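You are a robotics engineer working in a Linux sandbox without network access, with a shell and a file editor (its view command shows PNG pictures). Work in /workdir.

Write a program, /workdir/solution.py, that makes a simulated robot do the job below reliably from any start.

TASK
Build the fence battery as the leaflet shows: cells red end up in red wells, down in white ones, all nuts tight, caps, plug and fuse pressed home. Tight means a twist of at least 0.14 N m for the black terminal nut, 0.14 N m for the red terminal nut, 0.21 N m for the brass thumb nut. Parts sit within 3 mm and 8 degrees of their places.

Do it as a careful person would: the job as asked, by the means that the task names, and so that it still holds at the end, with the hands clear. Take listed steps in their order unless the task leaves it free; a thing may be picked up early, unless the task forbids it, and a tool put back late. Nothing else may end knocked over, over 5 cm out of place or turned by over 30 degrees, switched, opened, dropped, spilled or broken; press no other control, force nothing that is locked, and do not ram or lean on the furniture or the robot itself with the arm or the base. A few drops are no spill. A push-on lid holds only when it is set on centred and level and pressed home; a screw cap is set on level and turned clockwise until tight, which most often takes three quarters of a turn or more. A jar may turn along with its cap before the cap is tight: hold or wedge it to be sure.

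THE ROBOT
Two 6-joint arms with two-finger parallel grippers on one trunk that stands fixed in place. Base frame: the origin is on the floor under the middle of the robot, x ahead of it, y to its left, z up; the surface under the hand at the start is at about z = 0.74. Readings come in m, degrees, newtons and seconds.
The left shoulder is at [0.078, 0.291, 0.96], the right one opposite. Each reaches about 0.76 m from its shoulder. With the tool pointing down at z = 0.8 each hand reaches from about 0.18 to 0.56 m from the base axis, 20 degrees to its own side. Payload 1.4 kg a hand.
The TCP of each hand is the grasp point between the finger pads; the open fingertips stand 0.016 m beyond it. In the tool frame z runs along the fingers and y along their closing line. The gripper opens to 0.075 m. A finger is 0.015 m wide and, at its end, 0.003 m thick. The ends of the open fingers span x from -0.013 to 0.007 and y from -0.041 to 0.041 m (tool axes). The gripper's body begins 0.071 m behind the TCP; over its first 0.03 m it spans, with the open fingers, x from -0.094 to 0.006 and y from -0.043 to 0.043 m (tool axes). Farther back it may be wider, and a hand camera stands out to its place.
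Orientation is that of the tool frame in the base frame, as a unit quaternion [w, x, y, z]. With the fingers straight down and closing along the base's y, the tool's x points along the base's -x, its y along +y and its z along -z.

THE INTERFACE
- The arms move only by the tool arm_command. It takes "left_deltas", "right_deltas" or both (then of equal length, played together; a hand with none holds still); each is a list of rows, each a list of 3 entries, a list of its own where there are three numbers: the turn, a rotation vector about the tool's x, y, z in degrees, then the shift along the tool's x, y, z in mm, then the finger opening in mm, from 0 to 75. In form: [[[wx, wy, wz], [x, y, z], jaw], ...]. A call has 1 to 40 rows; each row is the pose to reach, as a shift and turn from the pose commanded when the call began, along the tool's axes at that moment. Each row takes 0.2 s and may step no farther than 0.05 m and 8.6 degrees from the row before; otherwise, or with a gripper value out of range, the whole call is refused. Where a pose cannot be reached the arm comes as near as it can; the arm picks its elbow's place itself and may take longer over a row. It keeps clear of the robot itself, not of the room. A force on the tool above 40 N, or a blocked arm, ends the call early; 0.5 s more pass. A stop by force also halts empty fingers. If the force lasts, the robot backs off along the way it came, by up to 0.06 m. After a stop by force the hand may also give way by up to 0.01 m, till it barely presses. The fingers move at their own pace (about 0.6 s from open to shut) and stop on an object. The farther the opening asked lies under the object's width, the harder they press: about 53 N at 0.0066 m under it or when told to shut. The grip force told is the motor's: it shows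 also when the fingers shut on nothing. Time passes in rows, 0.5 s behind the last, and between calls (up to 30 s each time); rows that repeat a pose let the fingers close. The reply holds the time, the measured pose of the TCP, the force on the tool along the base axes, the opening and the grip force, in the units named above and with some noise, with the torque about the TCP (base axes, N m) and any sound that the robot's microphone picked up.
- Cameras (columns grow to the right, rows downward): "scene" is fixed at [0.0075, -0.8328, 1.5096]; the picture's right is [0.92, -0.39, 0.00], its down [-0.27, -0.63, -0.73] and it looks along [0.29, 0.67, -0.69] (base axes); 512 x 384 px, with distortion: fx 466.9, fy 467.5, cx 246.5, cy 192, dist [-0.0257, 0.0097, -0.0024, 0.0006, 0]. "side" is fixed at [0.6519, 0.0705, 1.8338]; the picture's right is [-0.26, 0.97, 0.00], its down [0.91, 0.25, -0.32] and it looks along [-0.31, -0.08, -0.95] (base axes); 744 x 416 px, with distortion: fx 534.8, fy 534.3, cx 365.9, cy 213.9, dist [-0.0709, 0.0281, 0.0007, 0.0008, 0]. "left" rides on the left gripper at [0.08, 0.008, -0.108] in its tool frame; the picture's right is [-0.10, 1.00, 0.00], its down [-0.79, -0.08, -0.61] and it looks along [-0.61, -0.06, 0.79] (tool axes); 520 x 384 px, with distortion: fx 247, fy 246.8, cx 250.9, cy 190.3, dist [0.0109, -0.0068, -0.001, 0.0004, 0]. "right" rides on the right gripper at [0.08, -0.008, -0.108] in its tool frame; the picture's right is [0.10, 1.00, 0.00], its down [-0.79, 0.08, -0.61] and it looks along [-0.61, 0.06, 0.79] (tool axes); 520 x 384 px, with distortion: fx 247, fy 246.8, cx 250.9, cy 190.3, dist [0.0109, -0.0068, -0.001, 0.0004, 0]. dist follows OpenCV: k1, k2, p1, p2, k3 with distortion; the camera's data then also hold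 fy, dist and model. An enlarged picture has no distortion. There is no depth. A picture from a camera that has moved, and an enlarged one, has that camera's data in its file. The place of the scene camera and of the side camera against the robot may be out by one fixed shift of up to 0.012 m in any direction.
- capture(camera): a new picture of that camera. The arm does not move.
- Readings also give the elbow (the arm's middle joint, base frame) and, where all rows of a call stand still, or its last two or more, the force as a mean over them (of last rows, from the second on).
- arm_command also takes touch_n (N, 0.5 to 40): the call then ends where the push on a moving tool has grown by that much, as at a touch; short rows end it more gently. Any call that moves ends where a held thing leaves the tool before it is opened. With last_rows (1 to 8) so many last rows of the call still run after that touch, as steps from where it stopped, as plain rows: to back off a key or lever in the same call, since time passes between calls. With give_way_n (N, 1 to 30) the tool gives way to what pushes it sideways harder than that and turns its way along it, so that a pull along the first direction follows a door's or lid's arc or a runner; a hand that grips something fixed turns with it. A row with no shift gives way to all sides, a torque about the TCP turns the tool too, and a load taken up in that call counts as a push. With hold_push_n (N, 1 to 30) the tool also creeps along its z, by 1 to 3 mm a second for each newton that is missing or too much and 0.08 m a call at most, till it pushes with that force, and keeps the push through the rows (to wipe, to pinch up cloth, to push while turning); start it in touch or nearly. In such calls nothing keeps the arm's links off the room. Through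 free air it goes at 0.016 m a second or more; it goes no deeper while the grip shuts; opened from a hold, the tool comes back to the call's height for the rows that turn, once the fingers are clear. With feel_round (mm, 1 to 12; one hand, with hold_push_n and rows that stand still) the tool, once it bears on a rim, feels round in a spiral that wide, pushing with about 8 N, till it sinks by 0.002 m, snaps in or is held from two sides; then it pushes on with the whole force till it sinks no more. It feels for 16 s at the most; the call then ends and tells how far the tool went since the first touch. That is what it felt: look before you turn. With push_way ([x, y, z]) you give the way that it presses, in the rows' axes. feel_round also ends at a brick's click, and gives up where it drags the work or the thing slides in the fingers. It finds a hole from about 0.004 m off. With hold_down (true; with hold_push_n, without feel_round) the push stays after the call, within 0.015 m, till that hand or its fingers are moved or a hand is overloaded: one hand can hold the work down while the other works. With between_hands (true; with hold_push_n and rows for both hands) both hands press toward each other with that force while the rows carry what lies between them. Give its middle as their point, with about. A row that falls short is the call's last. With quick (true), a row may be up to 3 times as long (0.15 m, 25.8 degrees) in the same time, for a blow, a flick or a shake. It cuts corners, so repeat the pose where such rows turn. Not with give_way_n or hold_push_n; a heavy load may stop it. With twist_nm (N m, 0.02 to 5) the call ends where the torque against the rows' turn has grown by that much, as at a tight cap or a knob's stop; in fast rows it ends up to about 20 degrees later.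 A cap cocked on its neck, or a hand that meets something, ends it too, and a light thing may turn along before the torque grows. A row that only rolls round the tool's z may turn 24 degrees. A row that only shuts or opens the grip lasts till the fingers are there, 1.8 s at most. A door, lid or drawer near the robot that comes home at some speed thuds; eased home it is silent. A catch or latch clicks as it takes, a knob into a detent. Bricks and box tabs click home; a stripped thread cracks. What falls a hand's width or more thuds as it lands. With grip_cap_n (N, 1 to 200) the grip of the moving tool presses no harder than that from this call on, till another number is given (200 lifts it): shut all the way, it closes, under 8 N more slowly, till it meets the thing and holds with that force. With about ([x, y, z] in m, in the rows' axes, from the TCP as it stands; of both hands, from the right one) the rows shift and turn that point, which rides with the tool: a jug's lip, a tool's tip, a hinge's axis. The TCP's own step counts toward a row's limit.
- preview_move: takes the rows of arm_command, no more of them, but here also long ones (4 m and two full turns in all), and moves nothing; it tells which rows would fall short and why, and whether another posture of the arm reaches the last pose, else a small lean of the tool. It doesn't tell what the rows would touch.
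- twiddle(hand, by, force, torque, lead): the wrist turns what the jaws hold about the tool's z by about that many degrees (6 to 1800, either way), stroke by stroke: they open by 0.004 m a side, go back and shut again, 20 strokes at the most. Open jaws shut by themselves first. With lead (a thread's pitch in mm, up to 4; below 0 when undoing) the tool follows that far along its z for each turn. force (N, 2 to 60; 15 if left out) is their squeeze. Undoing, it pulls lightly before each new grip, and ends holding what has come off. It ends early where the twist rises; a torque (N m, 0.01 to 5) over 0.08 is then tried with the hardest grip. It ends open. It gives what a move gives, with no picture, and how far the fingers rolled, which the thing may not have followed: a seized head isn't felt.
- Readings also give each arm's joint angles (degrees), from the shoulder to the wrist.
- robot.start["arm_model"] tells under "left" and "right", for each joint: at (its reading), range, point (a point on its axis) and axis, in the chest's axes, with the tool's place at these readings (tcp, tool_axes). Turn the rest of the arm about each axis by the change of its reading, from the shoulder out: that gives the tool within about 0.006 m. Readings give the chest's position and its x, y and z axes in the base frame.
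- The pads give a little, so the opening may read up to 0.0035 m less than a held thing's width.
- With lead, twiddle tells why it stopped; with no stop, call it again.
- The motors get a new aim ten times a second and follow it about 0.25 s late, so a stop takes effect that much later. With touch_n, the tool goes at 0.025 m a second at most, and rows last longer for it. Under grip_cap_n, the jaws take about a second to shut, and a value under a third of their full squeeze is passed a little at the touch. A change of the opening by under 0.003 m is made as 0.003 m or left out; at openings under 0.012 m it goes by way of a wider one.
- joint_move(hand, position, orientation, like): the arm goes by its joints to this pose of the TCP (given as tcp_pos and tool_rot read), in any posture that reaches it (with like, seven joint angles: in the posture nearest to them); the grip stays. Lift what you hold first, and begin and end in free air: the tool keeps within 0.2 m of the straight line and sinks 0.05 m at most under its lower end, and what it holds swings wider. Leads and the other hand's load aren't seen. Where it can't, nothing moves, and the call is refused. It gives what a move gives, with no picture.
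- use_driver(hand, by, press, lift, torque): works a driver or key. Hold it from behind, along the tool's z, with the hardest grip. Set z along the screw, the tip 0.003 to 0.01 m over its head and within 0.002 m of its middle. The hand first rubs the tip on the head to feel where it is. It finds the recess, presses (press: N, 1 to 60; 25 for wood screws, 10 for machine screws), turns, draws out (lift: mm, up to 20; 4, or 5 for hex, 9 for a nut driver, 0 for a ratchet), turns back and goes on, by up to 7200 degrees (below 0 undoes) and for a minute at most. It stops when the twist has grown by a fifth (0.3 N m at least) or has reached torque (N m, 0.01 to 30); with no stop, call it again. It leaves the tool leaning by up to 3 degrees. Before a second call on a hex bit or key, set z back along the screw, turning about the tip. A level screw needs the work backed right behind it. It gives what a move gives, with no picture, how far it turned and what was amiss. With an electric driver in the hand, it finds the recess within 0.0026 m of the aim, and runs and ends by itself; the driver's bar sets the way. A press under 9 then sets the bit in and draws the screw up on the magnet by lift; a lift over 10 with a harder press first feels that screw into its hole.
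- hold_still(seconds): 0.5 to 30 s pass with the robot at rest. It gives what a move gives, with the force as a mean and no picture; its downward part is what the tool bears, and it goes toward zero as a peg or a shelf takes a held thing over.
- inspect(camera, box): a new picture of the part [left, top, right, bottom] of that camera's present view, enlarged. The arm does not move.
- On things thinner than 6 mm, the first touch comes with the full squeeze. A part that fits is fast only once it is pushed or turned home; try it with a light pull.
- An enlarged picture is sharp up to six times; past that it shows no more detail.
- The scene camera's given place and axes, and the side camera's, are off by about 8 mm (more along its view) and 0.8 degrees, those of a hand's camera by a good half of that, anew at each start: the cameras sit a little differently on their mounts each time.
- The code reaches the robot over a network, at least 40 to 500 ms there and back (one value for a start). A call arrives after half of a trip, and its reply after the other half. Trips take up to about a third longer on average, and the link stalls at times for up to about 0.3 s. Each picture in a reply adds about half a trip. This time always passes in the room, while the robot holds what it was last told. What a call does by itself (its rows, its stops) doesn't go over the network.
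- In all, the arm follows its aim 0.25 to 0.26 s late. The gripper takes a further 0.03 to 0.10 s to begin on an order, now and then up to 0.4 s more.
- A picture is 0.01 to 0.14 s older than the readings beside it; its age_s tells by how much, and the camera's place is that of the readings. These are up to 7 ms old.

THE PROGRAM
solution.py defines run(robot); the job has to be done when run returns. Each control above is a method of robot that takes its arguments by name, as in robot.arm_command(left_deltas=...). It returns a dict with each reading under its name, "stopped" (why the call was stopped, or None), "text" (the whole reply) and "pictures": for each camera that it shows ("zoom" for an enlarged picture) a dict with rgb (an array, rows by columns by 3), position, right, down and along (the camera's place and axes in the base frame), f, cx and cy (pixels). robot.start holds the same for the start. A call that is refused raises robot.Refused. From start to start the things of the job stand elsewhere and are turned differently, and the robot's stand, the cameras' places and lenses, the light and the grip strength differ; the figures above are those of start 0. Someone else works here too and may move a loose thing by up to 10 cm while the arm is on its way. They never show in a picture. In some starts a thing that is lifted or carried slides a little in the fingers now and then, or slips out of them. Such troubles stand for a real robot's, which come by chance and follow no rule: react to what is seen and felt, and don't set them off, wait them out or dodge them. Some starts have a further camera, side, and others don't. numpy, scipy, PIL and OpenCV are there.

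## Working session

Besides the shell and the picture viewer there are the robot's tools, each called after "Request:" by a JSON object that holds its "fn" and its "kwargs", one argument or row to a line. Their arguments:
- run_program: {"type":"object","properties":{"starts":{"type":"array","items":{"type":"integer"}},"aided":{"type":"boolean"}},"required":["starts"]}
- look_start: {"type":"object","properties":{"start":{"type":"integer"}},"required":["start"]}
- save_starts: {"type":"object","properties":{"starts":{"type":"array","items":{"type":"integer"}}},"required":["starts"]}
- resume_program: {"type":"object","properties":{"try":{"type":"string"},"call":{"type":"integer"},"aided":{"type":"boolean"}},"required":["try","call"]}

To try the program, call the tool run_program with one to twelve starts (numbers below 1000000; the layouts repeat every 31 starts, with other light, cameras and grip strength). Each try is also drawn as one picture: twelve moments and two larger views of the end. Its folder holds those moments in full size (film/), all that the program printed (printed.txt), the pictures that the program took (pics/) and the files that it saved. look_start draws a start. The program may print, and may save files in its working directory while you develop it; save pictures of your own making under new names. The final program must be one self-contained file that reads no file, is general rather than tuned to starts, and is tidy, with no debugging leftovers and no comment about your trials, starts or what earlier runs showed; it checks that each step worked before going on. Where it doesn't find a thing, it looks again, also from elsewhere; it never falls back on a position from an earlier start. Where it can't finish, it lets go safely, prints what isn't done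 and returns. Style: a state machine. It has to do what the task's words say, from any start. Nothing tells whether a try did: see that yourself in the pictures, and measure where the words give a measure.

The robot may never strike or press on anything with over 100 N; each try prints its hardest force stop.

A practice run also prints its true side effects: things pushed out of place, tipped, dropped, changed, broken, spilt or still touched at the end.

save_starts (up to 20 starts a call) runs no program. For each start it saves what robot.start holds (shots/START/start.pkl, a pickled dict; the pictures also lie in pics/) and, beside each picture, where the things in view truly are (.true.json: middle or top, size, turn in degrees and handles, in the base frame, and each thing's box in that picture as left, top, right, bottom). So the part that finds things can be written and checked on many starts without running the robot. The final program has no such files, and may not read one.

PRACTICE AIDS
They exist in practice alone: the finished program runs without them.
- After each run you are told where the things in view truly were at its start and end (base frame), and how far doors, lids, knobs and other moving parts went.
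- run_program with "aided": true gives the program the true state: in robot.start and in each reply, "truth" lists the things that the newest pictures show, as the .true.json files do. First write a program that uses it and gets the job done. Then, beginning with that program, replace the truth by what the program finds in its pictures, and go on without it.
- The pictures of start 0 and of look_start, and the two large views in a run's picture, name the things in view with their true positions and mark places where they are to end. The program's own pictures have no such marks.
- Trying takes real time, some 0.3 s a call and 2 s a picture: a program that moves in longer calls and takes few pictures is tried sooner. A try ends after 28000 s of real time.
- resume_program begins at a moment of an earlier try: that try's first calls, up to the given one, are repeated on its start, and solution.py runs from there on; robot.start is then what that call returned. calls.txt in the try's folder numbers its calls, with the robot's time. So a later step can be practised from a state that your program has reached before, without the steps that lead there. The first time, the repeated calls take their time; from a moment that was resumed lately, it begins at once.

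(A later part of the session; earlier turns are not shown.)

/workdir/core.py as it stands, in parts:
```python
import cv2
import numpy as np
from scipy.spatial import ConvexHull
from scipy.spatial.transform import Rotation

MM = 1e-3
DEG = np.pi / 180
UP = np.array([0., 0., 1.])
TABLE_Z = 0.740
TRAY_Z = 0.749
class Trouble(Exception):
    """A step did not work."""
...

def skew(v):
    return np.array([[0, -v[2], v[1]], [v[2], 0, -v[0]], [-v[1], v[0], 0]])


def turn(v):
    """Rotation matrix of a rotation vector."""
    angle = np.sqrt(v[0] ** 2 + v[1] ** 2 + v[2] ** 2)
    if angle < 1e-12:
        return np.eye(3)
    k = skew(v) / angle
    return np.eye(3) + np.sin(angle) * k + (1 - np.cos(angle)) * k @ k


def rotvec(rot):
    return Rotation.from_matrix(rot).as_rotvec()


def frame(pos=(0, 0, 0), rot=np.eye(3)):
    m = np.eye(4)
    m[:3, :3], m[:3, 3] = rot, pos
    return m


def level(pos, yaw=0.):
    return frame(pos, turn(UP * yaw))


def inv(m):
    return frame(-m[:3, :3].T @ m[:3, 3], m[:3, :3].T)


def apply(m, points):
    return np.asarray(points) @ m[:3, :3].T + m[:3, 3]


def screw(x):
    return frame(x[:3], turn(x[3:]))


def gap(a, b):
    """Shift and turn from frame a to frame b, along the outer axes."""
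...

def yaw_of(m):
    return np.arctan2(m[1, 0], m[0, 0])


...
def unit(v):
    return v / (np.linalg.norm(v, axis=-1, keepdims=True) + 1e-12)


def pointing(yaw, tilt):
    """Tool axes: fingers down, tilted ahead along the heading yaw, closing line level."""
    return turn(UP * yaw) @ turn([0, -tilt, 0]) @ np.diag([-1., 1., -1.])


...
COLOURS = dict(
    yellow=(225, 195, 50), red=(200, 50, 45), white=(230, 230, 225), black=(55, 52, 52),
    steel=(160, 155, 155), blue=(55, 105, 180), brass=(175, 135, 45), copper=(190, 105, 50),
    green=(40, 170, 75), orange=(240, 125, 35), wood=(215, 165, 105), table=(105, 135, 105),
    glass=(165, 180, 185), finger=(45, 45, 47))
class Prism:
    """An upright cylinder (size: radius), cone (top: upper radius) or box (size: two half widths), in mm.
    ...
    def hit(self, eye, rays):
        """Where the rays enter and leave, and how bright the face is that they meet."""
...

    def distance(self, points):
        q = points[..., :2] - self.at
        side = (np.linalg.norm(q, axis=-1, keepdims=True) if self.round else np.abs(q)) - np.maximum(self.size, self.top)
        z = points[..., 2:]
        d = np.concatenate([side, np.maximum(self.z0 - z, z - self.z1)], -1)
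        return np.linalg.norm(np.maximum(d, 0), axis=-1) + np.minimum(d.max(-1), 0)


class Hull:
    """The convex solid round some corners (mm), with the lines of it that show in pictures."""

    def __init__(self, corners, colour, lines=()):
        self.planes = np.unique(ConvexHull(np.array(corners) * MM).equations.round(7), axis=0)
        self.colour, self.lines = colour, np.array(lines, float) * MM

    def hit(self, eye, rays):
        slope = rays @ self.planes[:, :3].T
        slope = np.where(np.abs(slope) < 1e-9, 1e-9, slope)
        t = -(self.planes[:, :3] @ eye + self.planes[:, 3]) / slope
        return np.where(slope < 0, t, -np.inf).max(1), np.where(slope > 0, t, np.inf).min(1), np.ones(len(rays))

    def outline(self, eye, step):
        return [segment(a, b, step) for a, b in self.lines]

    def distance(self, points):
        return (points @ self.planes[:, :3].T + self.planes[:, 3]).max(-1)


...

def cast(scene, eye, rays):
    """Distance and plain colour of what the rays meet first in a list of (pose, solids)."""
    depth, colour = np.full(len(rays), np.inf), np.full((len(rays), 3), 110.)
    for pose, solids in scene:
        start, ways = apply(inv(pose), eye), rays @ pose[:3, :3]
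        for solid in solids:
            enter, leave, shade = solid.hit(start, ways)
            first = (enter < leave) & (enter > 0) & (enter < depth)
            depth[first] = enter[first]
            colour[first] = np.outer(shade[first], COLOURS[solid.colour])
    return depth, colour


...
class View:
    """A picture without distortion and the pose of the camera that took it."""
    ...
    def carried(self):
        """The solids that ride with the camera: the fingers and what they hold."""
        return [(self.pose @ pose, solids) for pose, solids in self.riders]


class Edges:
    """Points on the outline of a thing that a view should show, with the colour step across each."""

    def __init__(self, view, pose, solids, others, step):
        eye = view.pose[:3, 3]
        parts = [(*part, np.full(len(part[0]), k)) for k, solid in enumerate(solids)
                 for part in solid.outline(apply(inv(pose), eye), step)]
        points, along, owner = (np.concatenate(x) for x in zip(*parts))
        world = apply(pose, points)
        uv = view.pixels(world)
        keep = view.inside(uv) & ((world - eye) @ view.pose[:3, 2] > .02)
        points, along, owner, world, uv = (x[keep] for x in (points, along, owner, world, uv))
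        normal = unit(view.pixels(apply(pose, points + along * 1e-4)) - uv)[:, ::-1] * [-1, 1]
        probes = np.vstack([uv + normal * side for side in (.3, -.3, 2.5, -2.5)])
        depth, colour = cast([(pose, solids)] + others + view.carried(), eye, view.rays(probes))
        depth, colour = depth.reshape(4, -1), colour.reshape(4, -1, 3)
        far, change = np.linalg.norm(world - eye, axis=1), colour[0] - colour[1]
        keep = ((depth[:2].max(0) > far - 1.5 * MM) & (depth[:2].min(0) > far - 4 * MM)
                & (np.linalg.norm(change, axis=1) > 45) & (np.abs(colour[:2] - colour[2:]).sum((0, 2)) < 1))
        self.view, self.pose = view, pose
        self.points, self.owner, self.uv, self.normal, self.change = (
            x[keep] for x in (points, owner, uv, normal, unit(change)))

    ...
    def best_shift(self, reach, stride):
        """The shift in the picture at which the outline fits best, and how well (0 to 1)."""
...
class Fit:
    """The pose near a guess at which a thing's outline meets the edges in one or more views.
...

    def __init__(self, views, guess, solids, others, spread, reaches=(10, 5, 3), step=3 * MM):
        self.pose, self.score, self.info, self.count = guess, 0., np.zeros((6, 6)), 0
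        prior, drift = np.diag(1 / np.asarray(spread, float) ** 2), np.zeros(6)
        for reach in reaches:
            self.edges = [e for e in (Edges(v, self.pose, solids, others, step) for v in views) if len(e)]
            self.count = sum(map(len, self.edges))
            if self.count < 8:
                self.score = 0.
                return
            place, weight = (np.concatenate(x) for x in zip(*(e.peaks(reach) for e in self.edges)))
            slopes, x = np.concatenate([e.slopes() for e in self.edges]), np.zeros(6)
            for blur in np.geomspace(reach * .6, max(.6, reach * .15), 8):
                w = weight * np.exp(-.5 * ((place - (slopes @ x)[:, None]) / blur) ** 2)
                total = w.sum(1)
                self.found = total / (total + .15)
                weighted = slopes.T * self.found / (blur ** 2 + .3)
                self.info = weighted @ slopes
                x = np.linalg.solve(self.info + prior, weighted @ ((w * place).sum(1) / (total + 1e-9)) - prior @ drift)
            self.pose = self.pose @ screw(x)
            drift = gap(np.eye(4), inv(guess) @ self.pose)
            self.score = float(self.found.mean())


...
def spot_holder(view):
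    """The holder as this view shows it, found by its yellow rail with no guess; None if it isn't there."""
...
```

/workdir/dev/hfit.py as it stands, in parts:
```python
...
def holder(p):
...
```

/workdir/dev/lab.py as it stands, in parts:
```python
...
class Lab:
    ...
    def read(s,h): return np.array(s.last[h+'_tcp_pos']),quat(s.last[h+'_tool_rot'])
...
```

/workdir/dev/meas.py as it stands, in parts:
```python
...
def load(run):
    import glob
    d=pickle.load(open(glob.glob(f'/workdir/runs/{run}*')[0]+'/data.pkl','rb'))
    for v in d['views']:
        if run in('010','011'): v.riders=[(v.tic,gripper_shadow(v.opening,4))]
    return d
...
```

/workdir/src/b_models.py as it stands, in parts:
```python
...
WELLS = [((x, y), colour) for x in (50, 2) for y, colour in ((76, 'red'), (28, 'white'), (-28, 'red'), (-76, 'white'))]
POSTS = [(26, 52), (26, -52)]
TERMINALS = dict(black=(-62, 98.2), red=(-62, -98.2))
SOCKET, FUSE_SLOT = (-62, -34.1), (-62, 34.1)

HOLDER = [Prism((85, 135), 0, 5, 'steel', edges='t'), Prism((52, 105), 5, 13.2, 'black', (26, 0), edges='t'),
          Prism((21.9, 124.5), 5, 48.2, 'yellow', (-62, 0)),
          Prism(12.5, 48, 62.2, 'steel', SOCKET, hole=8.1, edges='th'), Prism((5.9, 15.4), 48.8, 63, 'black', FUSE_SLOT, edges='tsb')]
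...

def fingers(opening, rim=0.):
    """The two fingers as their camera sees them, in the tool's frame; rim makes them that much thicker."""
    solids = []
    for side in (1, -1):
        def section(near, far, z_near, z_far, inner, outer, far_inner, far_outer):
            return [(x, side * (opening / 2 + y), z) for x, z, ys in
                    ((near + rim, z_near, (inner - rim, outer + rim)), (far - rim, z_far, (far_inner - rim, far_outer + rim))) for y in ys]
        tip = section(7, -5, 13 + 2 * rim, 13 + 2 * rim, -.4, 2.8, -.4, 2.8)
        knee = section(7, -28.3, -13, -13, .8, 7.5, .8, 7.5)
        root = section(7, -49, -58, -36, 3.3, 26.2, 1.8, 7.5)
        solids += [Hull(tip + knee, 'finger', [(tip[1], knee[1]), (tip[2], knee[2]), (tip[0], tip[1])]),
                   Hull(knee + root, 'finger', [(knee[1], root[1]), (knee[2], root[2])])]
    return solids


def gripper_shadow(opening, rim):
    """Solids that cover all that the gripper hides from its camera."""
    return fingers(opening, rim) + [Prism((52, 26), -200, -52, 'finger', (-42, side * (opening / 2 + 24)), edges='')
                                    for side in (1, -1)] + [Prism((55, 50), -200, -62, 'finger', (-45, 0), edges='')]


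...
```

View /workdir/v/a.png

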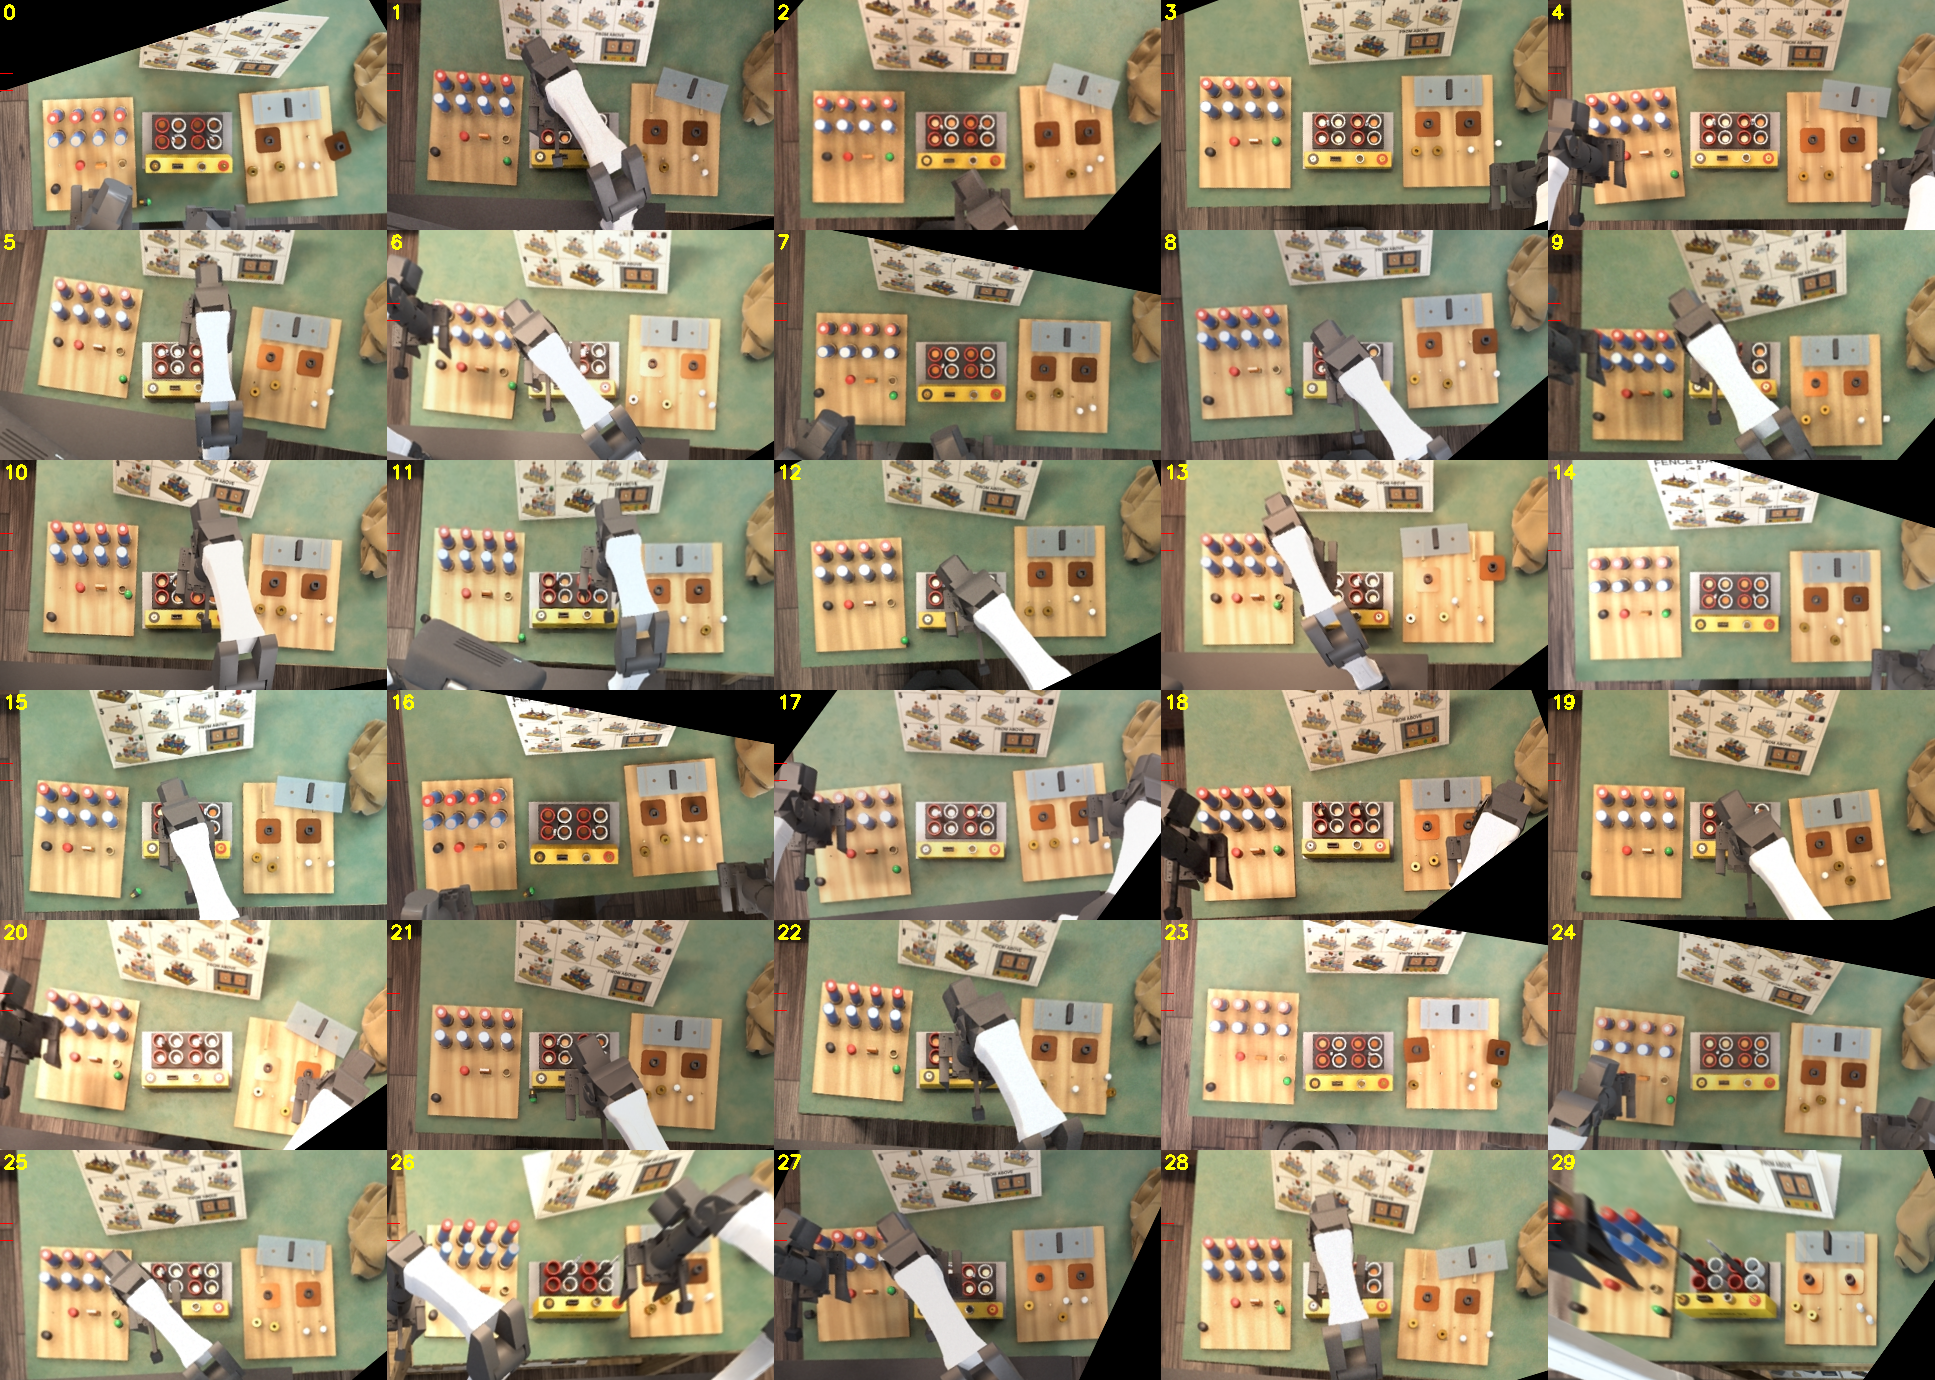

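```bash
cd /workdir && python3 - <<'E'
s=open('src/a_geom.py').read()
a=s.index('def skew'); b=s.index('def yaw_of')
new='''def skew(v):
    v = np.asarray(v, float)
    return (v @ CROSS).reshape(v.shape + (3,))


def turn(v):
    """Rotation matrices of rotation vectors."""
    k = skew(v)
    angle = np.sqrt((k * k).sum((-1, -2), keepdims=True) / 2) + 1e-12
    return np.eye(3) + np.sin(angle) / angle * k + (1 - np.cos(angle)) / angle ** 2 * k @ k


def about(axis, angle):
    """Rotation matrices about x, y or z (0, 1 or 2)."""
    return turn(np.multiply.outer(angle, np.eye(3)[axis]))


def rotvec(rot):
    return Rotation.from_matrix(rot).as_rotvec()


def frame(pos=(0, 0, 0), rot=np.eye(3)):
    m = np.zeros(np.broadcast_shapes(np.shape(pos)[:-1], rot.shape[:-2]) + (4, 4))
    m[..., :3, :3], m[..., :3, 3], m[..., 3, 3] = rot, pos, 1
    return m


def level(pos, yaw=0.):
    return frame(pos, about(2, yaw))


def apply(m, points):
    """Points given in the frame m, or in each of several frames, in outer coordinates."""
    return np.asarray(points) @ m[..., :3, :3].swapaxes(-1, -2) + (m[:3, 3] if m.ndim == 2 else m[..., None, :3, 3])


def screw(x):
    return frame(x[:3], turn(x[3:]))


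def gap(a, b):
    """Shift and turn from frame a to frame b, along the outer axes."""
    return np.concatenate([b[..., :3, 3] - a[..., :3, 3], rotvec(b[..., :3, :3] @ a[..., :3, :3].swapaxes(-1, -2))], -1)


def moved(m, x):
    """Frame m shifted (and, with six numbers, turned about its origin) along the outer axes."""
    x = np.asarray(x, float)
    return frame(m[..., :3, 3] + x[..., :3], turn(x[..., 3:]) @ m[..., :3, :3] if x.shape[-1] > 3 else m[..., :3, :3])


def raised(m, height):
    return moved(m, np.multiply.outer(height, UP))


'''
s=s[:a]+new+s[b:]
s=s.replace("import numpy as np\n","import numpy as np\nfrom numpy.linalg import inv, norm\n").replace("np.linalg.norm(","norm(")
s=s.replace("TABLE_Z = 0.740","CROSS = np.array([np.cross(np.eye(3), axis).ravel() for axis in np.eye(3)])\nDOWNWARD = np.diag([-1., 1., -1.])\nTABLE_Z = 0.740")
s=s.replace("return turn(UP * yaw) @ turn([0, -tilt, 0]) @ np.diag([-1., 1., -1.])","return about(2, yaw) @ about(1, -tilt) @ DOWNWARD")
s=s.replace("np.arctan2(m[1, 0], m[0, 0])","np.arctan2(m[..., 1, 0], m[..., 0, 0])")
# solids: corners instead of distance
a=s.index("    def distance(self, points):\n        q = points"); b=s.index("class Hull")
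s=s[:a]+'''    def corners(self):
        a = np.arange(16) * np.pi / 8
        ways = np.c_[np.cos(a), np.sin(a)] if self.round else np.array([[1, 1], [-1, 1], [-1, -1], [1, -1]])
        return np.vstack([np.c_[self.at + size * ways, np.full(len(ways), z)] for size, z in ((self.size, self.z0), (self.top, self.z1))])


'''+s[b:]
s=s.replace('''        self.planes = np.unique(ConvexHull(np.array(corners) * MM).equations.round(7), axis=0)
''','''        self.points = np.array(corners) * MM
        self.planes = np.unique(ConvexHull(self.points).equations.round(7), axis=0)
''')
s=s.replace('''    def distance(self, points):
        return (points @ self.planes[:, :3].T + self.planes[:, 3]).max(-1)
''','''    def corners(self):
        return self.points
''')
a=s.index("def cast(")
s=s[:a]+'''class Shape:
    """Solids that make up one rigid thing."""

    def __init__(self, *solids):
        self.solids = solids
        self.pieces = [solid.corners() for solid in solids]
        self.corners = np.vstack(self.pieces)
        self.middle = (self.corners.min(0) + self.corners.max(0)) / 2
        self.radius = norm(self.corners - self.middle, axis=1).max()


def cast(scene, eye, rays):
    """Distance and plain colour of what the rays meet first in a list of (pose, shape)."""
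    depth, colour = np.full(len(rays), np.inf), np.full((len(rays), 3), 110.)
    for pose, shape in scene:
        start, ways = apply(inv(pose), eye), rays @ pose[:3, :3]
        ahead = shape.middle - start
        near = np.flatnonzero((ways @ ahead) ** 2 > ahead @ ahead - shape.radius ** 2)
        for solid in shape.solids if len(near) else ():
            enter, leave, shade = solid.hit(start, ways[near])
            first = (enter < leave) & (enter > 0) & (enter < depth[near])
            depth[near[first]] = enter[first]
            colour[near[first]] = np.outer(shade[first], COLOURS[solid.colour])
    return depth, colour


class Relief:
    """The height of a scene at each spot, with the things made wider by each of several margins."""

    MARGINS = np.array([0, 1.5, 3, 5, 8, 12]) * MM
    CORNER, CELLS = np.array([-.1, -.8]), (1600, 1000)

    def __init__(self, scene):
        self.maps = np.full((len(self.MARGINS),) + self.CELLS, TABLE_Z, np.float32)
        pieces = [apply(pose, piece) for pose, shape in scene for piece in shape.pieces]
        for piece in sorted((p for p in pieces if p[:, 2].max() > TABLE_Z + MM), key=lambda p: p[:, 2].max()):
            outline = cv2.convexHull(np.int32((piece[:, :2] - self.CORNER) / MM * 16))
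            for heights, margin in zip(self.maps, self.MARGINS):
                cv2.fillConvexPoly(heights, outline, float(piece[:, 2].max()), shift=4)
                if margin:
                    cv2.polylines(heights, [outline], True, float(piece[:, 2].max()), int(2 * margin / MM), shift=4)

    def heights(self, points):
        cell = np.clip(np.rint((points[..., :2] - self.CORNER) / MM).astype(int), 0, np.array(self.CELLS[::-1]) - 1)
        return self.maps[:, cell[..., 1], cell[..., 0]]

    def room(self, points):
        """For each set of points the widest margin that they all keep; below zero if one lies inside a thing."""
        kept = (self.heights(points) < points[..., 2]).all(-1).sum(0)
        return np.r_[-MM, self.MARGINS][kept]

'''
open('src/a_geom.py','w').write(s)

s=open('src/b_models.py').read()
a=s.index('HOLDER = ['); b=s.index('def fingers')
s=s[:a]+'''HOLDER = Shape(
    Prism((85, 135), 0, 5, 'steel', edges='t'), Prism((52, 105), 5, 13.2, 'black', (26, 0), edges='t'),
    Prism((21.9, 124.5), 5, 48.2, 'yellow', (-62, 0)), Prism(12.5, 48, 62.2, 'steel', SOCKET, hole=8.1, edges='th'),
    Prism((5.9, 15.4), 48.8, 63, 'black', FUSE_SLOT, edges='tsb'),
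    *(Prism(20.9, 13.2, 34, colour, at, hole=16.1, edges='tsh') for at, colour in WELLS),
    *(Prism((5.9, 5.9), 13.2, 91, 'black', at) for at in POSTS), *(Prism(4, 91, 130.3, 'steel', at) for at in POSTS),
    *(solid for colour, at in TERMINALS.items() for solid in (
        Prism(15.9, 48, 51.1, colour, at, edges='t'), Prism(9, 51, 54, 'brass', at, edges='t'),
        Prism(2.9, 54, 67.5, 'brass', at, edges=''))))
TABLE = (np.eye(4), Shape(Prism((3000, 3000), 700, TABLE_Z / MM, 'table', edges='')))
STAND = Shape(Prism((105, 400), 700, 925, 'black', (20, 0), edges=''))
LEAFLET = Shape(*(Prism((100, 225), 0, z, 'white', (x + 100, -30), edges='') for x, z in ((150, 60), (170, 130), (195, 200), (220, 300))))


'''+s[b:]
s=s.replace("    return solids\n\n\ndef gripper_shadow","    return solids\n\n\ndef gripper_shadow")
a=s.index('def gripper_shadow')
s=s[:a]+'''def gripper_shadow(opening):
    """A shape that covers all that the gripper hides from its camera."""
    roots = [Prism((52, 26), -200, -52, 'finger', (-42, side * (opening / 2 + 24)), edges='') for side in (1, -1)]
    return Shape(*fingers(opening, 1.2), *roots, Prism((55, 50), -200, -62, 'finger', (-45, 0), edges=''))


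def hand_points(opening):
    """Points on the skin of the gripper, its motor and its camera, in the tool's frame."""
    points = []
    for z in (16, 12, 7, 2, -4, -10, -16, -23, -30, -37, -44, -51, -57, -64):
        far = np.interp(-z, [-16, 36, 48, 57], [-5, -51, -70, -94])
        thick = np.interp(-z, [-16, 13, 57], [3, 7.5, 26])
        for x in np.linspace(far, 7, int((7 - far) / 7) + 2):
            outer = min(thick, 3 + .75 * (x - far) + max(0, -z - 30) * .6)
            across = np.linspace(0, outer, int(outer / 7) + 2) if x in (far, 7) else (0, outer)
            points += [(x, side * (opening / 2 + y), z) for y in across for side in (1, -1)]
    points += [(x, y, -63 if abs(y) < opening / 2 else -68) for x in np.linspace(-94, 8, 15) for y in np.linspace(-44, 44, 13)]
    points += [(x, y, -90) for x in (-94, 8) for y in np.linspace(-44, 44, 13)]
    points += [(x, y, z) for x, z in ((68, -112), (80, -100), (92, -100), (106, -112), (106, -128)) for y in np.linspace(-23, 23, 7)]
    points += [(x, y, -116) for x in np.arange(-10, 70, 7) for y in (-10, 0, 10)]
    points += [(-44 + r * np.cos(a), r * np.sin(a), z) for r, z in ((32, -130), (42, -170), (55, -210)) for a in np.arange(20) * np.pi / 10]
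    return np.array(points) * MM

'''
open('src/b_models.py','w').write(s)

s=open('src/c_vision.py').read().replace("np.linalg.norm(","norm(")
s=s.replace("[(self.pose @ pose, solids) for pose, solids in self.riders]","[(self.pose @ pose, shape) for pose, shape in self.riders]").replace("The solids that ride","The shapes that ride")
s=s.replace("pose, solids, others, step","pose, shape, others, step").replace("enumerate(solids)","enumerate(shape.solids)").replace("[(pose, solids)] + others","[(pose, shape)] + others").replace("guess, solids, others","guess, shape, others")
open('src/c_vision.py','w').write(s)
E
cat > src/d_arm.py <<'E'

# ---------------------------------------------------------------- one arm

JOINTS = [0, 1, 3, 4, 5, 6]
DEAD_BAND = np.array([.3, 1.2, 1., .75, .6, .65]) * DEG
SHAKE = np.array([.3, 1.2, -1.2, .8, .5, .65]) * DEG
CAMERA_SIZE = np.array([520, 384])


class Chain:
    """The kinematics of an arm as its motors tell them."""

    SQUARE = np.array([0, 0, 90, 90, 90, 0]) * DEG
    LEAST_BEND = 16 * DEG

    def __init__(self, start, side):
        model, chest = start['arm_model'][side], np.array(start['chest position'])
        self.zero = np.array(model['at'])[JOINTS] * DEG
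        self.low, self.high = (np.array(model['range'])[JOINTS] * DEG).T
        self.points, self.axes = np.array(model['point'])[JOINTS] + chest, unit(np.array(model['axis'])[JOINTS])
        self.tool = frame(model['tcp'] + chest, Rotation.from_matrix(np.transpose(model['tool_axes'])).as_matrix())
        tool, points, axes = self.forward(self.SQUARE)
        wrist = np.r_[points[5, :2], points[4, 2]]
        self.wrist_in_tool, self.wrist_length = apply(inv(tool), wrist), norm(wrist - points[3])
        self.shoulder, self.upper, self.fore = points[1] - points[0], norm(points[2] - points[1]), points[3] - points[2]
        self.signs = np.sign(axes[np.arange(6), [2, 1, 1, 1, 0, 2]])

    def forward(self, q):
        """The tool's pose, and the joints' points and axes."""
        turns = turn(self.axes * (q - self.zero)[..., None])
        rot, pos, points, axes = np.eye(3), np.zeros(q.shape[:-1] + (3,)), [], []
        for i in range(6):
            points.append(rot @ self.points[i] + pos)
            rot = rot @ turns[..., i, :, :]
            axes.append(rot @ self.axes[i])
            pos = points[i] - rot @ self.points[i]
        return frame(pos, rot) @ self.tool, np.stack(points, -2), np.stack(axes, -2)

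    def jacobian(self, q):
        pose, points, axes = self.forward(q)
        return pose, np.vstack([np.cross(axes, pose[:3, 3] - points).T, axes.T])

    def inverse(self, goal):
        """Joint angles for tool poses, and how much more the elbow is bent than it has to be."""
        wrist = goal[..., :3, 3] + goal[..., :3, :3] @ self.wrist_in_tool - self.points[0]
        heading = np.arctan2(wrist[..., 1], wrist[..., 0])
        rot = about(2, -heading) @ goal[..., :3, :3] @ DOWNWARD
        pitch, side = np.arctan2(-rot[..., 0, 2], rot[..., 2, 2]), -np.arcsin(np.clip(rot[..., 1, 2], -1, 1))
        roll = np.arctan2(rot[..., 1, 0], rot[..., 1, 1])
        ahead = norm(wrist[..., :2], axis=-1) - self.wrist_length * np.sin(pitch) - self.shoulder[0]
        above = wrist[..., 2] + self.wrist_length * np.cos(pitch) - self.shoulder[2]
        fore = norm(self.fore)
        cosine = (ahead ** 2 + above ** 2 - self.upper ** 2 - fore ** 2) / (2 * self.upper * fore)
        bend = np.arccos(np.clip(cosine, -1, np.cos(self.LEAST_BEND)))
        lean = np.arctan2(ahead, above) - np.arctan2(fore * np.sin(bend), self.upper + fore * np.cos(bend))
        elbow = bend - np.arctan2(self.fore[0], self.fore[2])
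        angles = np.stack([heading, lean, elbow, -pitch - lean - elbow, side, roll], -1)
        return self.SQUARE + self.signs * angles, np.arccos(np.clip(cosine, -1, 1)) - self.LEAST_BEND


class Calibration:
    """Where the hand's camera truly is at given motor angles, learnt from views of a known thing.

    The unknowns: the arm's base, the camera's mount, and for each joint an offset, its play and a ripple."""

    SPREAD = np.r_[30 * MM, 30 * MM, 10 * MM, .8 * DEG, .8 * DEG, 4 * DEG, [1.2 * MM] * 3, [.3 * DEG] * 3,
                   np.array([1, 1, 1, 3, 3, 3]) * DEG, [.04 * DEG] * 6, [.15 * DEG] * 12]
    USUAL = np.r_[np.zeros(18), np.array([.17, .06, .01, .02, .095, .07]) * DEG, np.zeros(12)]
    NOISE = np.r_[[.4 * MM] * 3, [.07 * DEG] * 3]

    def __init__(self, chain, mount):
        self.chain, self.mount = chain, mount
        self.x, self.seen = self.USUAL.copy(), []

    def offsets(self, q, way):
        fixed, play, sine, cosine = self.x[12:].reshape(4, 6)
        return fixed - play * way + sine * np.sin(2 * q) + cosine * np.cos(2 * q)

    def base(self):
        foot = frame(self.chain.points[0])
        return foot @ screw(self.x[:6]) @ inv(foot)

    def true_mount(self):
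        return self.mount @ screw(self.x[6:12])

    def camera(self, q, way):
        return self.base() @ self.chain.forward(q + self.offsets(q, way))[0] @ self.true_mount()

    def _slopes(self, q, way):
        base = self.base()
        tool, points, axes = self.chain.forward(q + self.offsets(q, way))
        pose, points, axes = base @ tool @ self.true_mount(), apply(base, points), axes @ base[:3, :3].T
        joints = np.vstack([np.cross(axes, pose[:3, 3] - points).T, axes.T])
        foot = np.eye(6)
        foot[:3, 3:] = -skew(pose[:3, 3] - points[0])
        terms = [joints * factor for factor in (1, -way, np.sin(2 * q), np.cos(2 * q))]
        return pose, np.hstack([foot, np.kron(np.eye(2), pose[:3, :3]), *terms])

    def learn(self, q, way, pose, covariance):
        self.seen = self.seen[:14] + self.seen[14:][-45:]
        self.seen.append((q, way, pose, inv(covariance + np.diag(self.NOISE ** 2))))
        for _ in range(3 if len(self.seen) < 6 else 1):
            normal, pull = np.diag(self.SPREAD ** -2.), (self.USUAL - self.x) / self.SPREAD ** 2
            for q, way, pose, weight in self.seen:
                guess, slopes = self._slopes(q, way)
                miss = gap(guess, pose)
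                trust = 1 / (1 + miss @ weight @ miss / 40) if len(self.seen) > 5 else 1
                normal += trust * slopes.T @ weight @ slopes
                pull += trust * slopes.T @ weight @ miss
            self.x = self.x + np.linalg.solve(normal, pull)


class Arm:
    """Moves one arm in true coordinates and takes pictures with its camera."""

    def __init__(self, robot, side):
        self.robot, self.side, self.sign = robot, side, 1 if side == 'left' else -1
        self.chain = Chain(robot.start, side)
        self.way, self.sag, self.jaw, self.load = np.zeros(6), np.zeros(6), 75., None
        self._note(robot.start)
        self.aim, self.goal = self.q.copy(), self.q.copy()
        first = View(robot.start['pictures'][side])
        self.lens = first.f, first.centre
        self.given_mount = inv(self.chain.forward(self.q)[0]) @ first.read
        self.calibration = Calibration(self.chain, self.given_mount)

    # -- readings and kinematics

    def _note(self, reply):
        self.reply = reply
        q = np.array(reply[self.side + '_joint angles'])[JOINTS] * DEG
        pose, jac = self.chain.jacobian(q)
        miss = reply[self.side + '_tcp_pos'] - pose[:3, 3]
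        self.q = q + jac[:3].T @ np.linalg.solve(jac[:3] @ jac[:3].T + .02 * np.eye(3), miss)
        self.opening = reply[self.side + '_opening'] / MM
        self.force = np.array(reply.get(self.side + '_mean force', reply[self.side + '_force']))

    @property
    def mount(self):
        return self.calibration.mount

    def tool_at(self, q, way=0.):
        return self.calibration.camera(q, way) @ inv(self.mount)

    def tool(self):
        return self.tool_at(self.q, self.way)

    def solve(self, goal):
        """Motor angles that put the true tool at the goals, and the angle to spare; below zero: out of reach."""
        cal, chain = self.calibration, self.chain
        link, bend = chain.inverse(inv(cal.base()) @ goal @ self.mount @ inv(cal.true_mount()))
        q = link - cal.offsets(link - cal.offsets(link, 0.), 0.)
        low, high = chain.low + 4 * DEG, chain.high - 4 * DEG
        return np.clip(q, low, high), np.minimum(bend, np.minimum(q - low, high - q).min(-1))

    def bearing(self, point):
        way = point - apply(self.calibration.base(), self.chain.points[0])
        return np.arctan2(way[..., 1], way[..., 0])

    # -- motion

    def send(self, aims, jaw=None, **options):
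        """Play a list of aims for the motors, one row each; True if they all ran."""
        self.jaw = self.jaw if jaw is None else float(np.clip(jaw, 0, 75))
        for i in range(0, len(aims), 40):
            chunk = np.array(aims[i:i + 40])
            steps = inv(self.chain.forward(self.aim)[0]) @ self.chain.forward(chunk)[0]
            rows = [[(rotvec(s[:3, :3]) / DEG).tolist(), (s[:3, 3] / MM).tolist(), self.jaw] for s in steps]
            self._note(self.robot.arm_command(**{self.side + '_deltas': rows}, **options))
            for change in np.diff(np.vstack([self.aim, chunk]), axis=0):
                self.way = np.clip(self.way + change / (DEAD_BAND + .1 * DEG), -1, 1)
            self.aim = chunk[-1]
            if self.reply['stopped']:
                self.aim, self.goal = self.q.copy(), self.q.copy()
                return False
        return True

    def steps(self, start, waypoints, length=.036, angle=7 * DEG):
        """Motor angles along straight lines in joint space, in steps that a row may take."""
        path = []
        for q in waypoints:
            way = self.chain.jacobian((q + start) / 2)[1] @ (q - start)
            n = int(np.ceil(max(norm(way[:3]) / length, norm(way[3:]) / angle, np.abs(q - start).max() / (1.3 * angle), .1)))
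            path += [start + (q - start) * k / n for k in range(1, n + 1)]
            start = q
        return path

    def line(self, start, goal, step=.01):
        """Motor angles along the straight way between two true poses."""
        way = gap(start, goal)
        n = int(np.ceil(max(norm(way[:3]) / step, norm(way[3:]) / (5 * DEG), .1)))
        return list(self.solve(moved(start, np.outer(np.arange(1, n + 1) / n, way)))[0])

    def follow(self, path, jaw=None, rest=1, **options):
        """Run along motor angles, leading each joint by its friction."""
        aims, last, lead = [], self.goal, np.clip((self.aim - self.sag - self.goal) / DEAD_BAND, -1, 1)
        for q in path:
            lead = np.clip(lead + (q - last) / (.25 * DEG), -1, 1)
            aims.append(q + self.sag + .8 * lead * DEAD_BAND)
            last = q
        self.goal = last
        return self.send(self.steps(self.aim, aims, .048, 8.3 * DEG) + aims[-1:] * rest, jaw, **options)

    def shake(self, path, jaw=None, push=0., size=2.4, **options):
        """Run along motor angles with a tremble that takes the friction out of the joints and dies away at the end."""
        sizes = np.r_[np.full(len(path), size), np.linspace(size, .7, 7)[1:], 0, 0]
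        path = np.array(path + path[-1:] * 8)
        push = np.outer(np.minimum(np.arange(1, len(path) + 1) / (len(path) - 8), 1), push * np.ones(6))
        aims = path + self.sag + push + np.outer(sizes * (-1) ** np.arange(len(path)), SHAKE)
        self.goal = path[-1]
        done = self.send(self.steps(self.aim, aims, .049, 8.5 * DEG), jaw, **options)
        self.way = self.way * 0
        return done

    def settle(self, goal, within=.8 * MM, tries=3, jaw=None, point=(0, 0, 0)):
        """Bring the tool in free air to a nearby pose, exactly; returns by how much the point misses its place."""
        q = self.solve(goal)[0]
        for attempt in range(tries):
            self.shake(self.steps(self.goal, [q], .008, 2 * DEG), jaw)
            miss = norm(apply(self.tool(), point) - apply(goal, point))
            self.sag = np.clip(self.sag + (q - self.q) * (.6 if attempt else .8), -3 * DEG, 3 * DEG)
            if miss < within:
                break
        return miss

    def set_jaw(self, jaw, rows=3, **options):
        self.send([self.aim] * rows, jaw, **options)

    # -- pictures

    def pixels(self, camera, points):
        p = apply(inv(camera), points)
        return self.lens[1] + self.lens[0] * p[..., :2] / np.maximum(p[..., 2:], .02)

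    def look(self, points=None, zoom=6.):
        """A picture, enlarged round the given true points if there are any."""
        low, high = np.zeros(2), CAMERA_SIZE
        if points is not None:
            uv = np.clip(self.pixels(self.calibration.camera(self.q, self.way), points), 0, CAMERA_SIZE)
            half = CAMERA_SIZE / 2 * np.clip((np.ptp(uv, axis=0) / CAMERA_SIZE).max(), 1 / zoom, 1)
            middle = np.clip((uv.min(0) + uv.max(0)) / 2, half, CAMERA_SIZE - half)
            low, high = middle - half, middle + half
        view = View(self.robot.inspect(camera=self.side, box=[round(v) for v in (*low, *high)])['pictures']['zoom'])
        view.q, view.way = self.chain.inverse(view.read @ inv(self.given_mount))[0], self.way.copy()
        view.pose = self.calibration.camera(view.q, view.way)
        view.tool = view.pose @ inv(self.mount)
        view.riders = [(inv(self.mount), gripper_shadow(self.opening))]
        if self.load:
            view.riders.append((inv(self.mount) @ self.load.in_hand, self.load.kind.shape))
        return view

    def find_fingers(self):
        """Measure where the camera sits on the gripper; True if the fingers showed clearly."""
        mount = self.given_mount
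        for jaw, reach, spread in ((60, 14, 6 * MM), (16, 10, 1.5 * MM), (60, 8, .7 * MM)):
            self.set_jaw(jaw, 4)
            shape = Shape(*fingers(self.opening))
            view = self.look(apply(self.tool(), shape.corners[shape.corners[:, 2] > -.02] * 1.2), 1.5 if reach > 12 else 4)
            view.pose, view.riders = mount, []
            shift = Edges(view, np.eye(4), shape, [], 2 * MM).best_shift(spread * 3 * view.f / .14, 2)[0]
            guess = frame(mount[:3, :3] @ np.r_[shift * .14 / view.f, 0])
            fit = Fit([view], guess, shape, [], [spread] * 3 + [.004] * 3, (reach, 6, 4, 3), MM)
            mount = inv(fit.pose) @ mount
        self.calibration.mount = mount
        return fit.score > .6

E
python3 - <<'E'
import re
s=open('/workdir/src/e_find.py').read().replace("np.linalg.norm","norm"); open('/workdir/src/e_find.py','w').write(s)
E
cat > src/f_job.py <<'E'

# ---------------------------------------------------------------- the bench

class Bench:
    """What is known of the table, and the arms that work on it."""

    def __init__(self, robot):
        self.left, self.right = Arm(robot, 'left'), Arm(robot, 'right')
        self.holder, self.fixtures, self.parts = None, [], []

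    def scene(self, *but):
        """All that is known to stand on the table, as (pose, shape)."""
        fixed = [] if self.holder is None else [(self.holder, HOLDER)]
        return [TABLE] + fixed + self.fixtures + [(p.pose, p.kind.shape) for p in self.parts if p not in but and p.pose is not None]

    def relief(self, arm, *but):
        leaflet = [] if self.holder is None else [(self.holder, LEAFLET)]
        return Relief(self.scene(*but) + leaflet + [(arm.calibration.base(), STAND)])

    # -- moving about

    def travel(self, arm, goal, jaw=None, rest=2):
        """Go to a pose in free air, over whatever stands in the way."""
        jaw = arm.jaw if jaw is None else jaw
        relief, start = self.relief(arm), arm.tool_at(arm.goal)
        skin = hand_points(arm.opening if arm.load else max(jaw, arm.opening))
        if arm.load:
            skin = np.vstack([skin, apply(arm.load.in_hand, arm.load.kind.skin)])
        routes = []
        for height in min(start[2, 3], goal[2, 3]) + np.array([0, .02, .04, .06, .085, .11, .14, .17, .2]):
            over = [raised(pose, max(0, height - pose[2, 3])) for pose in (start, goal)]
            up, down = arm.line(start, over[0], .03), arm.line(over[1], goal, .03)
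            across = arm.steps(up[-1], [arm.solve(over[1])[0]])
            poses = arm.tool_at(np.array(arm.steps(up[-1], across, .008, 2 * DEG)))
            ends = np.minimum(*(norm(poses[:, :3, 3] - pose[:3, 3], axis=1) for pose in (start, goal)))
            points = apply(raised(poses, -np.minimum(ends * .4, .014)), skin)
            short = (np.minimum(ends * .4, .012) - 2 * MM - relief.room(points)).max()
            routes.append((max(short, 0), len(routes), up + across + down))
            if short <= 0:
                break
        path = min(routes)[2]
        path = [q for q, before in zip(path, [arm.goal] + path) if np.abs(q - before).max() > 1e-3] or path[-1:]
        if not arm.follow(path, jaw, rest):
            raise Trouble(f'the {arm.side} arm was stopped on its way')

    def park(self, arm):
        spot = frame([.22, arm.sign * .44, .97], pointing(arm.sign * 25 * DEG, 10 * DEG))
        if norm(apply(arm.calibration.base(), spot[:3, 3]) - arm.tool()[:3, 3]) > .03:
            self.travel(arm, arm.calibration.base() @ spot, rest=0)

    def take_turn(self, arm):
        """Have the other arm make room."""
        self.park(self.left if arm is self.right else self.right)

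    # -- looking

    def in_sight(self, arm, tools, points):
        """For each tool pose, whether all the points show above the fingers."""
        uv = arm.pixels(tools @ arm.mount, points)
        tips = arm.pixels(arm.mount, np.array([[.007, 0, .02]]))[0]
        return ((uv > 2) & (uv < [CAMERA_SIZE[0] - 2, tips[1]])).all((-1, -2))

    def vantage(self, arm, points, far=.24, heading=0., slant=20 * DEG, lowest=.9):
        """A tool pose from which the camera sees the points: best that far off, along that heading and slant."""
        target, relief = points.mean(0), self.relief(arm)
        grid = np.meshgrid(np.arange(-90, 91, 30) * DEG, np.arange(0, 51, 10) * DEG, np.array([10, 18, 26]) * DEG, far * np.array([1, 1.2, 1.45, 1.8]))
        turned, tilt, off, distance = (g.ravel() for g in grid)
        tilt = tilt - 10 * DEG
        rot = pointing(arm.bearing(target) + turned, tilt)
        sight = np.c_[-np.sin(off), 0 * off, np.cos(off)] * distance[:, None] + arm.mount[:3, 3]
        tools = frame(target - (rot @ sight[..., None])[..., 0], rot)
        cost = (np.abs(turned - heading) + 2 * np.abs(tilt + off - slant) + 1.5 * (distance / far - 1)
                + 5 * ~self.in_sight(arm, tools, points) + 50 * (arm.solve(tools)[1] < 2 * DEG) + 50 * (tools[:, 2, 3] < lowest))
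        skin = hand_points(75)
        for k in np.argsort(cost):
            if cost[k] < 50 and relief.room(apply(raised(tools[k], -.015), skin)) > .01:
                return tools[k]
        return None

    def learn_from(self, arm, view, fit):
        """Tell the arm's calibration where this fit of the holder puts its camera."""
        pose = self.holder @ inv(fit.pose) @ view.pose
        lever = np.eye(6)
        lever[:3, 3:] = -skew(pose[:3, 3] - self.holder[:3, 3])
        lever = lever @ np.kron(np.eye(2), self.holder[:3, :3])
        arm.calibration.learn(view.q, view.way, pose, 6 * lever @ inv(fit.info + np.eye(6)) @ lever.T)

    def find_holder(self):
        arm = self.right
        for pos, yaw, tilt in (((.32, -.12, .98), 0, 18), ((.28, -.2, .97), 0, 3), ((.42, -.08, .98), 0, 25),
                               ((.32, -.02, .97), 0, 12), ((.34, -.3, .98), 0, 20)):
            self.travel(arm, frame(pos, pointing(yaw * DEG, tilt * DEG)))
            view = arm.look()
            fit = spot_holder(view)
            if fit:
                tcp = frame(arm.tool()[:3, 3])
                upright = tcp @ frame(rot=turn(np.cross(fit.pose[:3, 2], UP))) @ inv(tcp) @ fit.pose
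                self.holder = level([*upright[:2, 3], TABLE_Z], yaw_of(upright))
                self.learn_from(arm, view, fit)
                return
        raise Trouble('the cell holder was not found')

    def gaze(self, arm, target, heading, tilt, roll, far):
        """A tool pose from which the camera sees the target clear of the fingers; None if there is none."""
        rot = pointing(arm.bearing(target) + heading * DEG, tilt * DEG) @ about(0, roll * DEG)
        pos = target - rot @ (unit(np.array([-.33, 0, .94])) * far + arm.mount[:3, 3])
        pos[2] = max(pos[2], .925)
        return frame(pos, rot) if arm.solve(frame(pos, rot))[1] > 0 and pos[0] > .22 else None

    def calibrate(self, arm):
        target = apply(self.holder, [-.01, 0, .03])
        for heading, tilt, roll, far in ((0, 20, 0, .33), (35, 30, -6, .3), (60, 8, 6, .27), (20, 0, -6, .26), (0, 36, 6, .28),
                                         (-25, 5, 6, .3), (-60, 10, -6, .27), (-40, 30, 0, .3), (0, 12, 0, .23)):
            goals = (self.gaze(arm, target, heading, tilt + more, roll, far + more * .002) for more in range(0, 40, 6))
            goal = next((g for g in goals if g is not None), None)
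            if goal is None:
                continue
            self.travel(arm, goal)
            view = arm.look(apply(self.holder, HOLDER.corners * 1.15) if arm.calibration.seen else None)
            fit = Fit([view], self.holder, HOLDER, [], [.01] * 3 + [.03] * 3, (14, 8, 5, 3)) if arm.calibration.seen else None
            if not fit or fit.score < .62:
                fit = spot_holder(view)
            if fit:
                self.learn_from(arm, view, fit)
        if len(arm.calibration.seen) < 4:
            raise Trouble(f'the {arm.side} camera saw too little of the holder')

    def survey(self, arm):
        """Pictures of the table on this arm's side of the holder, patch by patch."""
        views, square = [], np.array([(x, y, 0) for x in (-.085, .085) for y in (-.085, .085)])
        for x, ys in ((.15, (.2, .33, .46)), (.02, (.46, .33, .2)), (-.11, (.2, .33, .46)), (-.19, (.46, .33, .2))):
            for y in ys:
                patch = apply(self.holder, square + [x, arm.sign * y, .015])
                eye = (arm.tool() @ arm.mount)[:3, 3]
                if not self.in_sight(arm, arm.tool(), patch) or unit(eye - patch.mean(0))[2] < .78:
                    pose = self.vantage(arm, patch, .33, lowest=.93)
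                    if pose is not None:
                        self.travel(arm, pose)
                views.append(arm.look(patch))
        return views

E
python3 build.py
cat > dev/rec.py <<'E'
"""dev wrapper: logs views, fits and calls"""
import sys,pickle,time; sys.path[:0]=['/workdir','/workdir/dev']
import core; from core import *
np.set_printoptions(precision=2,suppress=True,linewidth=200)
LOG=open('log.txt','w'); VIEWS=[]; CALLS=[]
def log(*a): print(*a,file=LOG,flush=True)
def v6(x): return np.r_[x[:3]*1000,x[3:]/DEG]
_look=Arm.look
def look(s,*a,**k):
    v=_look(s,*a,**k); v.n=len(VIEWS); v.side=s.side; v.opening=s.opening; VIEWS.append(v); return v
Arm.look=look
_send=Arm.send
def send(s,aims,jaw=None,**k):
    ok=_send(s,aims,jaw,**k); r=s.reply
    CALLS.append(dict(side=s.side,n=len(aims),aim=np.array(aims[-1]),goal=s.goal,sag=s.sag,q=s.q,F=s.force,T=np.array(r[s.side+'_ft_torque']),t=r['time'],ok=ok,tool=s.tool(),opening=s.opening))
    extra=[l for l in r['text'].split('\n') if not l.startswith(('left','right','time','chest'))]
    if extra or not ok: log('    !',r['time'],r['stopped'],extra)
    return ok
Arm.send=send
_learn=Bench.learn_from
def learn(s,arm,view,fit):
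    T=view.tool; _learn(s,arm,view,fit); log('  learn',view.n,arm.side,'score %.2f n %d'%(fit.score,fit.count),v6(gap(T,s.holder@inv(fit.pose)@T)))
Bench.learn_from=learn
def dump(b,name='data.pkl',**extra):
    import copy
    vs=[copy.copy(v) for v in VIEWS]
    for v in vs: v.smooth=None
    pickle.dump(dict(views=vs,holder=b.holder,calls=CALLS,cal={a.side:a.calibration for a in(b.left,b.right)},**extra),open(name,'wb'))
E
cat > dev/k2.py <<'E'
from meas import *
import time
st=pickle.load(open('/workdir/shots/9/start.pkl','rb'))
for side in('left','right'):
    ch=Chain(st,side); q=np.random.uniform([-60,0,40,-30,40,-110],[60,60,120,85,140,110],(1000,6))*DEG
    t=time.time(); T=ch.forward(q)[0]; q2,b=ch.inverse(T); print(time.time()-t,np.abs(q2-q).max(0)/DEG, np.abs(gap(T,ch.forward(q2)[0])).max(0)*1000)
t=time.time(); r=Relief([TABLE,(level([.4,0,.74]),HOLDER)]); print(time.time()-t,len(hand_points(50)))
E
cd dev; python3 k2.py
```

```text
0.0029153823852539062 [0.01 0.01 0.03 0.01 0.01 0.01] [0.07 0.07 0.07 0.17 0.18 0.11]
0.002225160598754883 [0.01 0.03 0.04 0.02 0.01 0.02] [0.11 0.11 0.11 0.21 0.2  0.14]
0.03446674346923828 890
```

```bash
cd /workdir && cat > solution.py <<'E'
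import sys; sys.path[:0]=['/workdir/dev']
from rec import *
def run(robot):
    t0=time.time(); b=Bench(robot); L,R=b.left,b.right
    for a in(L,R):
        b.park(a); ok=a.find_fingers(); log('fingers',a.side,ok,v6(gap(a.given_mount,a.mount))); a.set_jaw(75,1)
    b.find_holder()
    for a in(R,L):
        b.take_turn(a); b.calibrate(a)
        for v in b.survey(a): v.tag='survey'
        log('t',a.reply['time'],time.time()-t0,time.process_time())
    dump(b,truth=robot.start['truth']); log('wall',t0,time.time())
E
```

```text
(no output)
```

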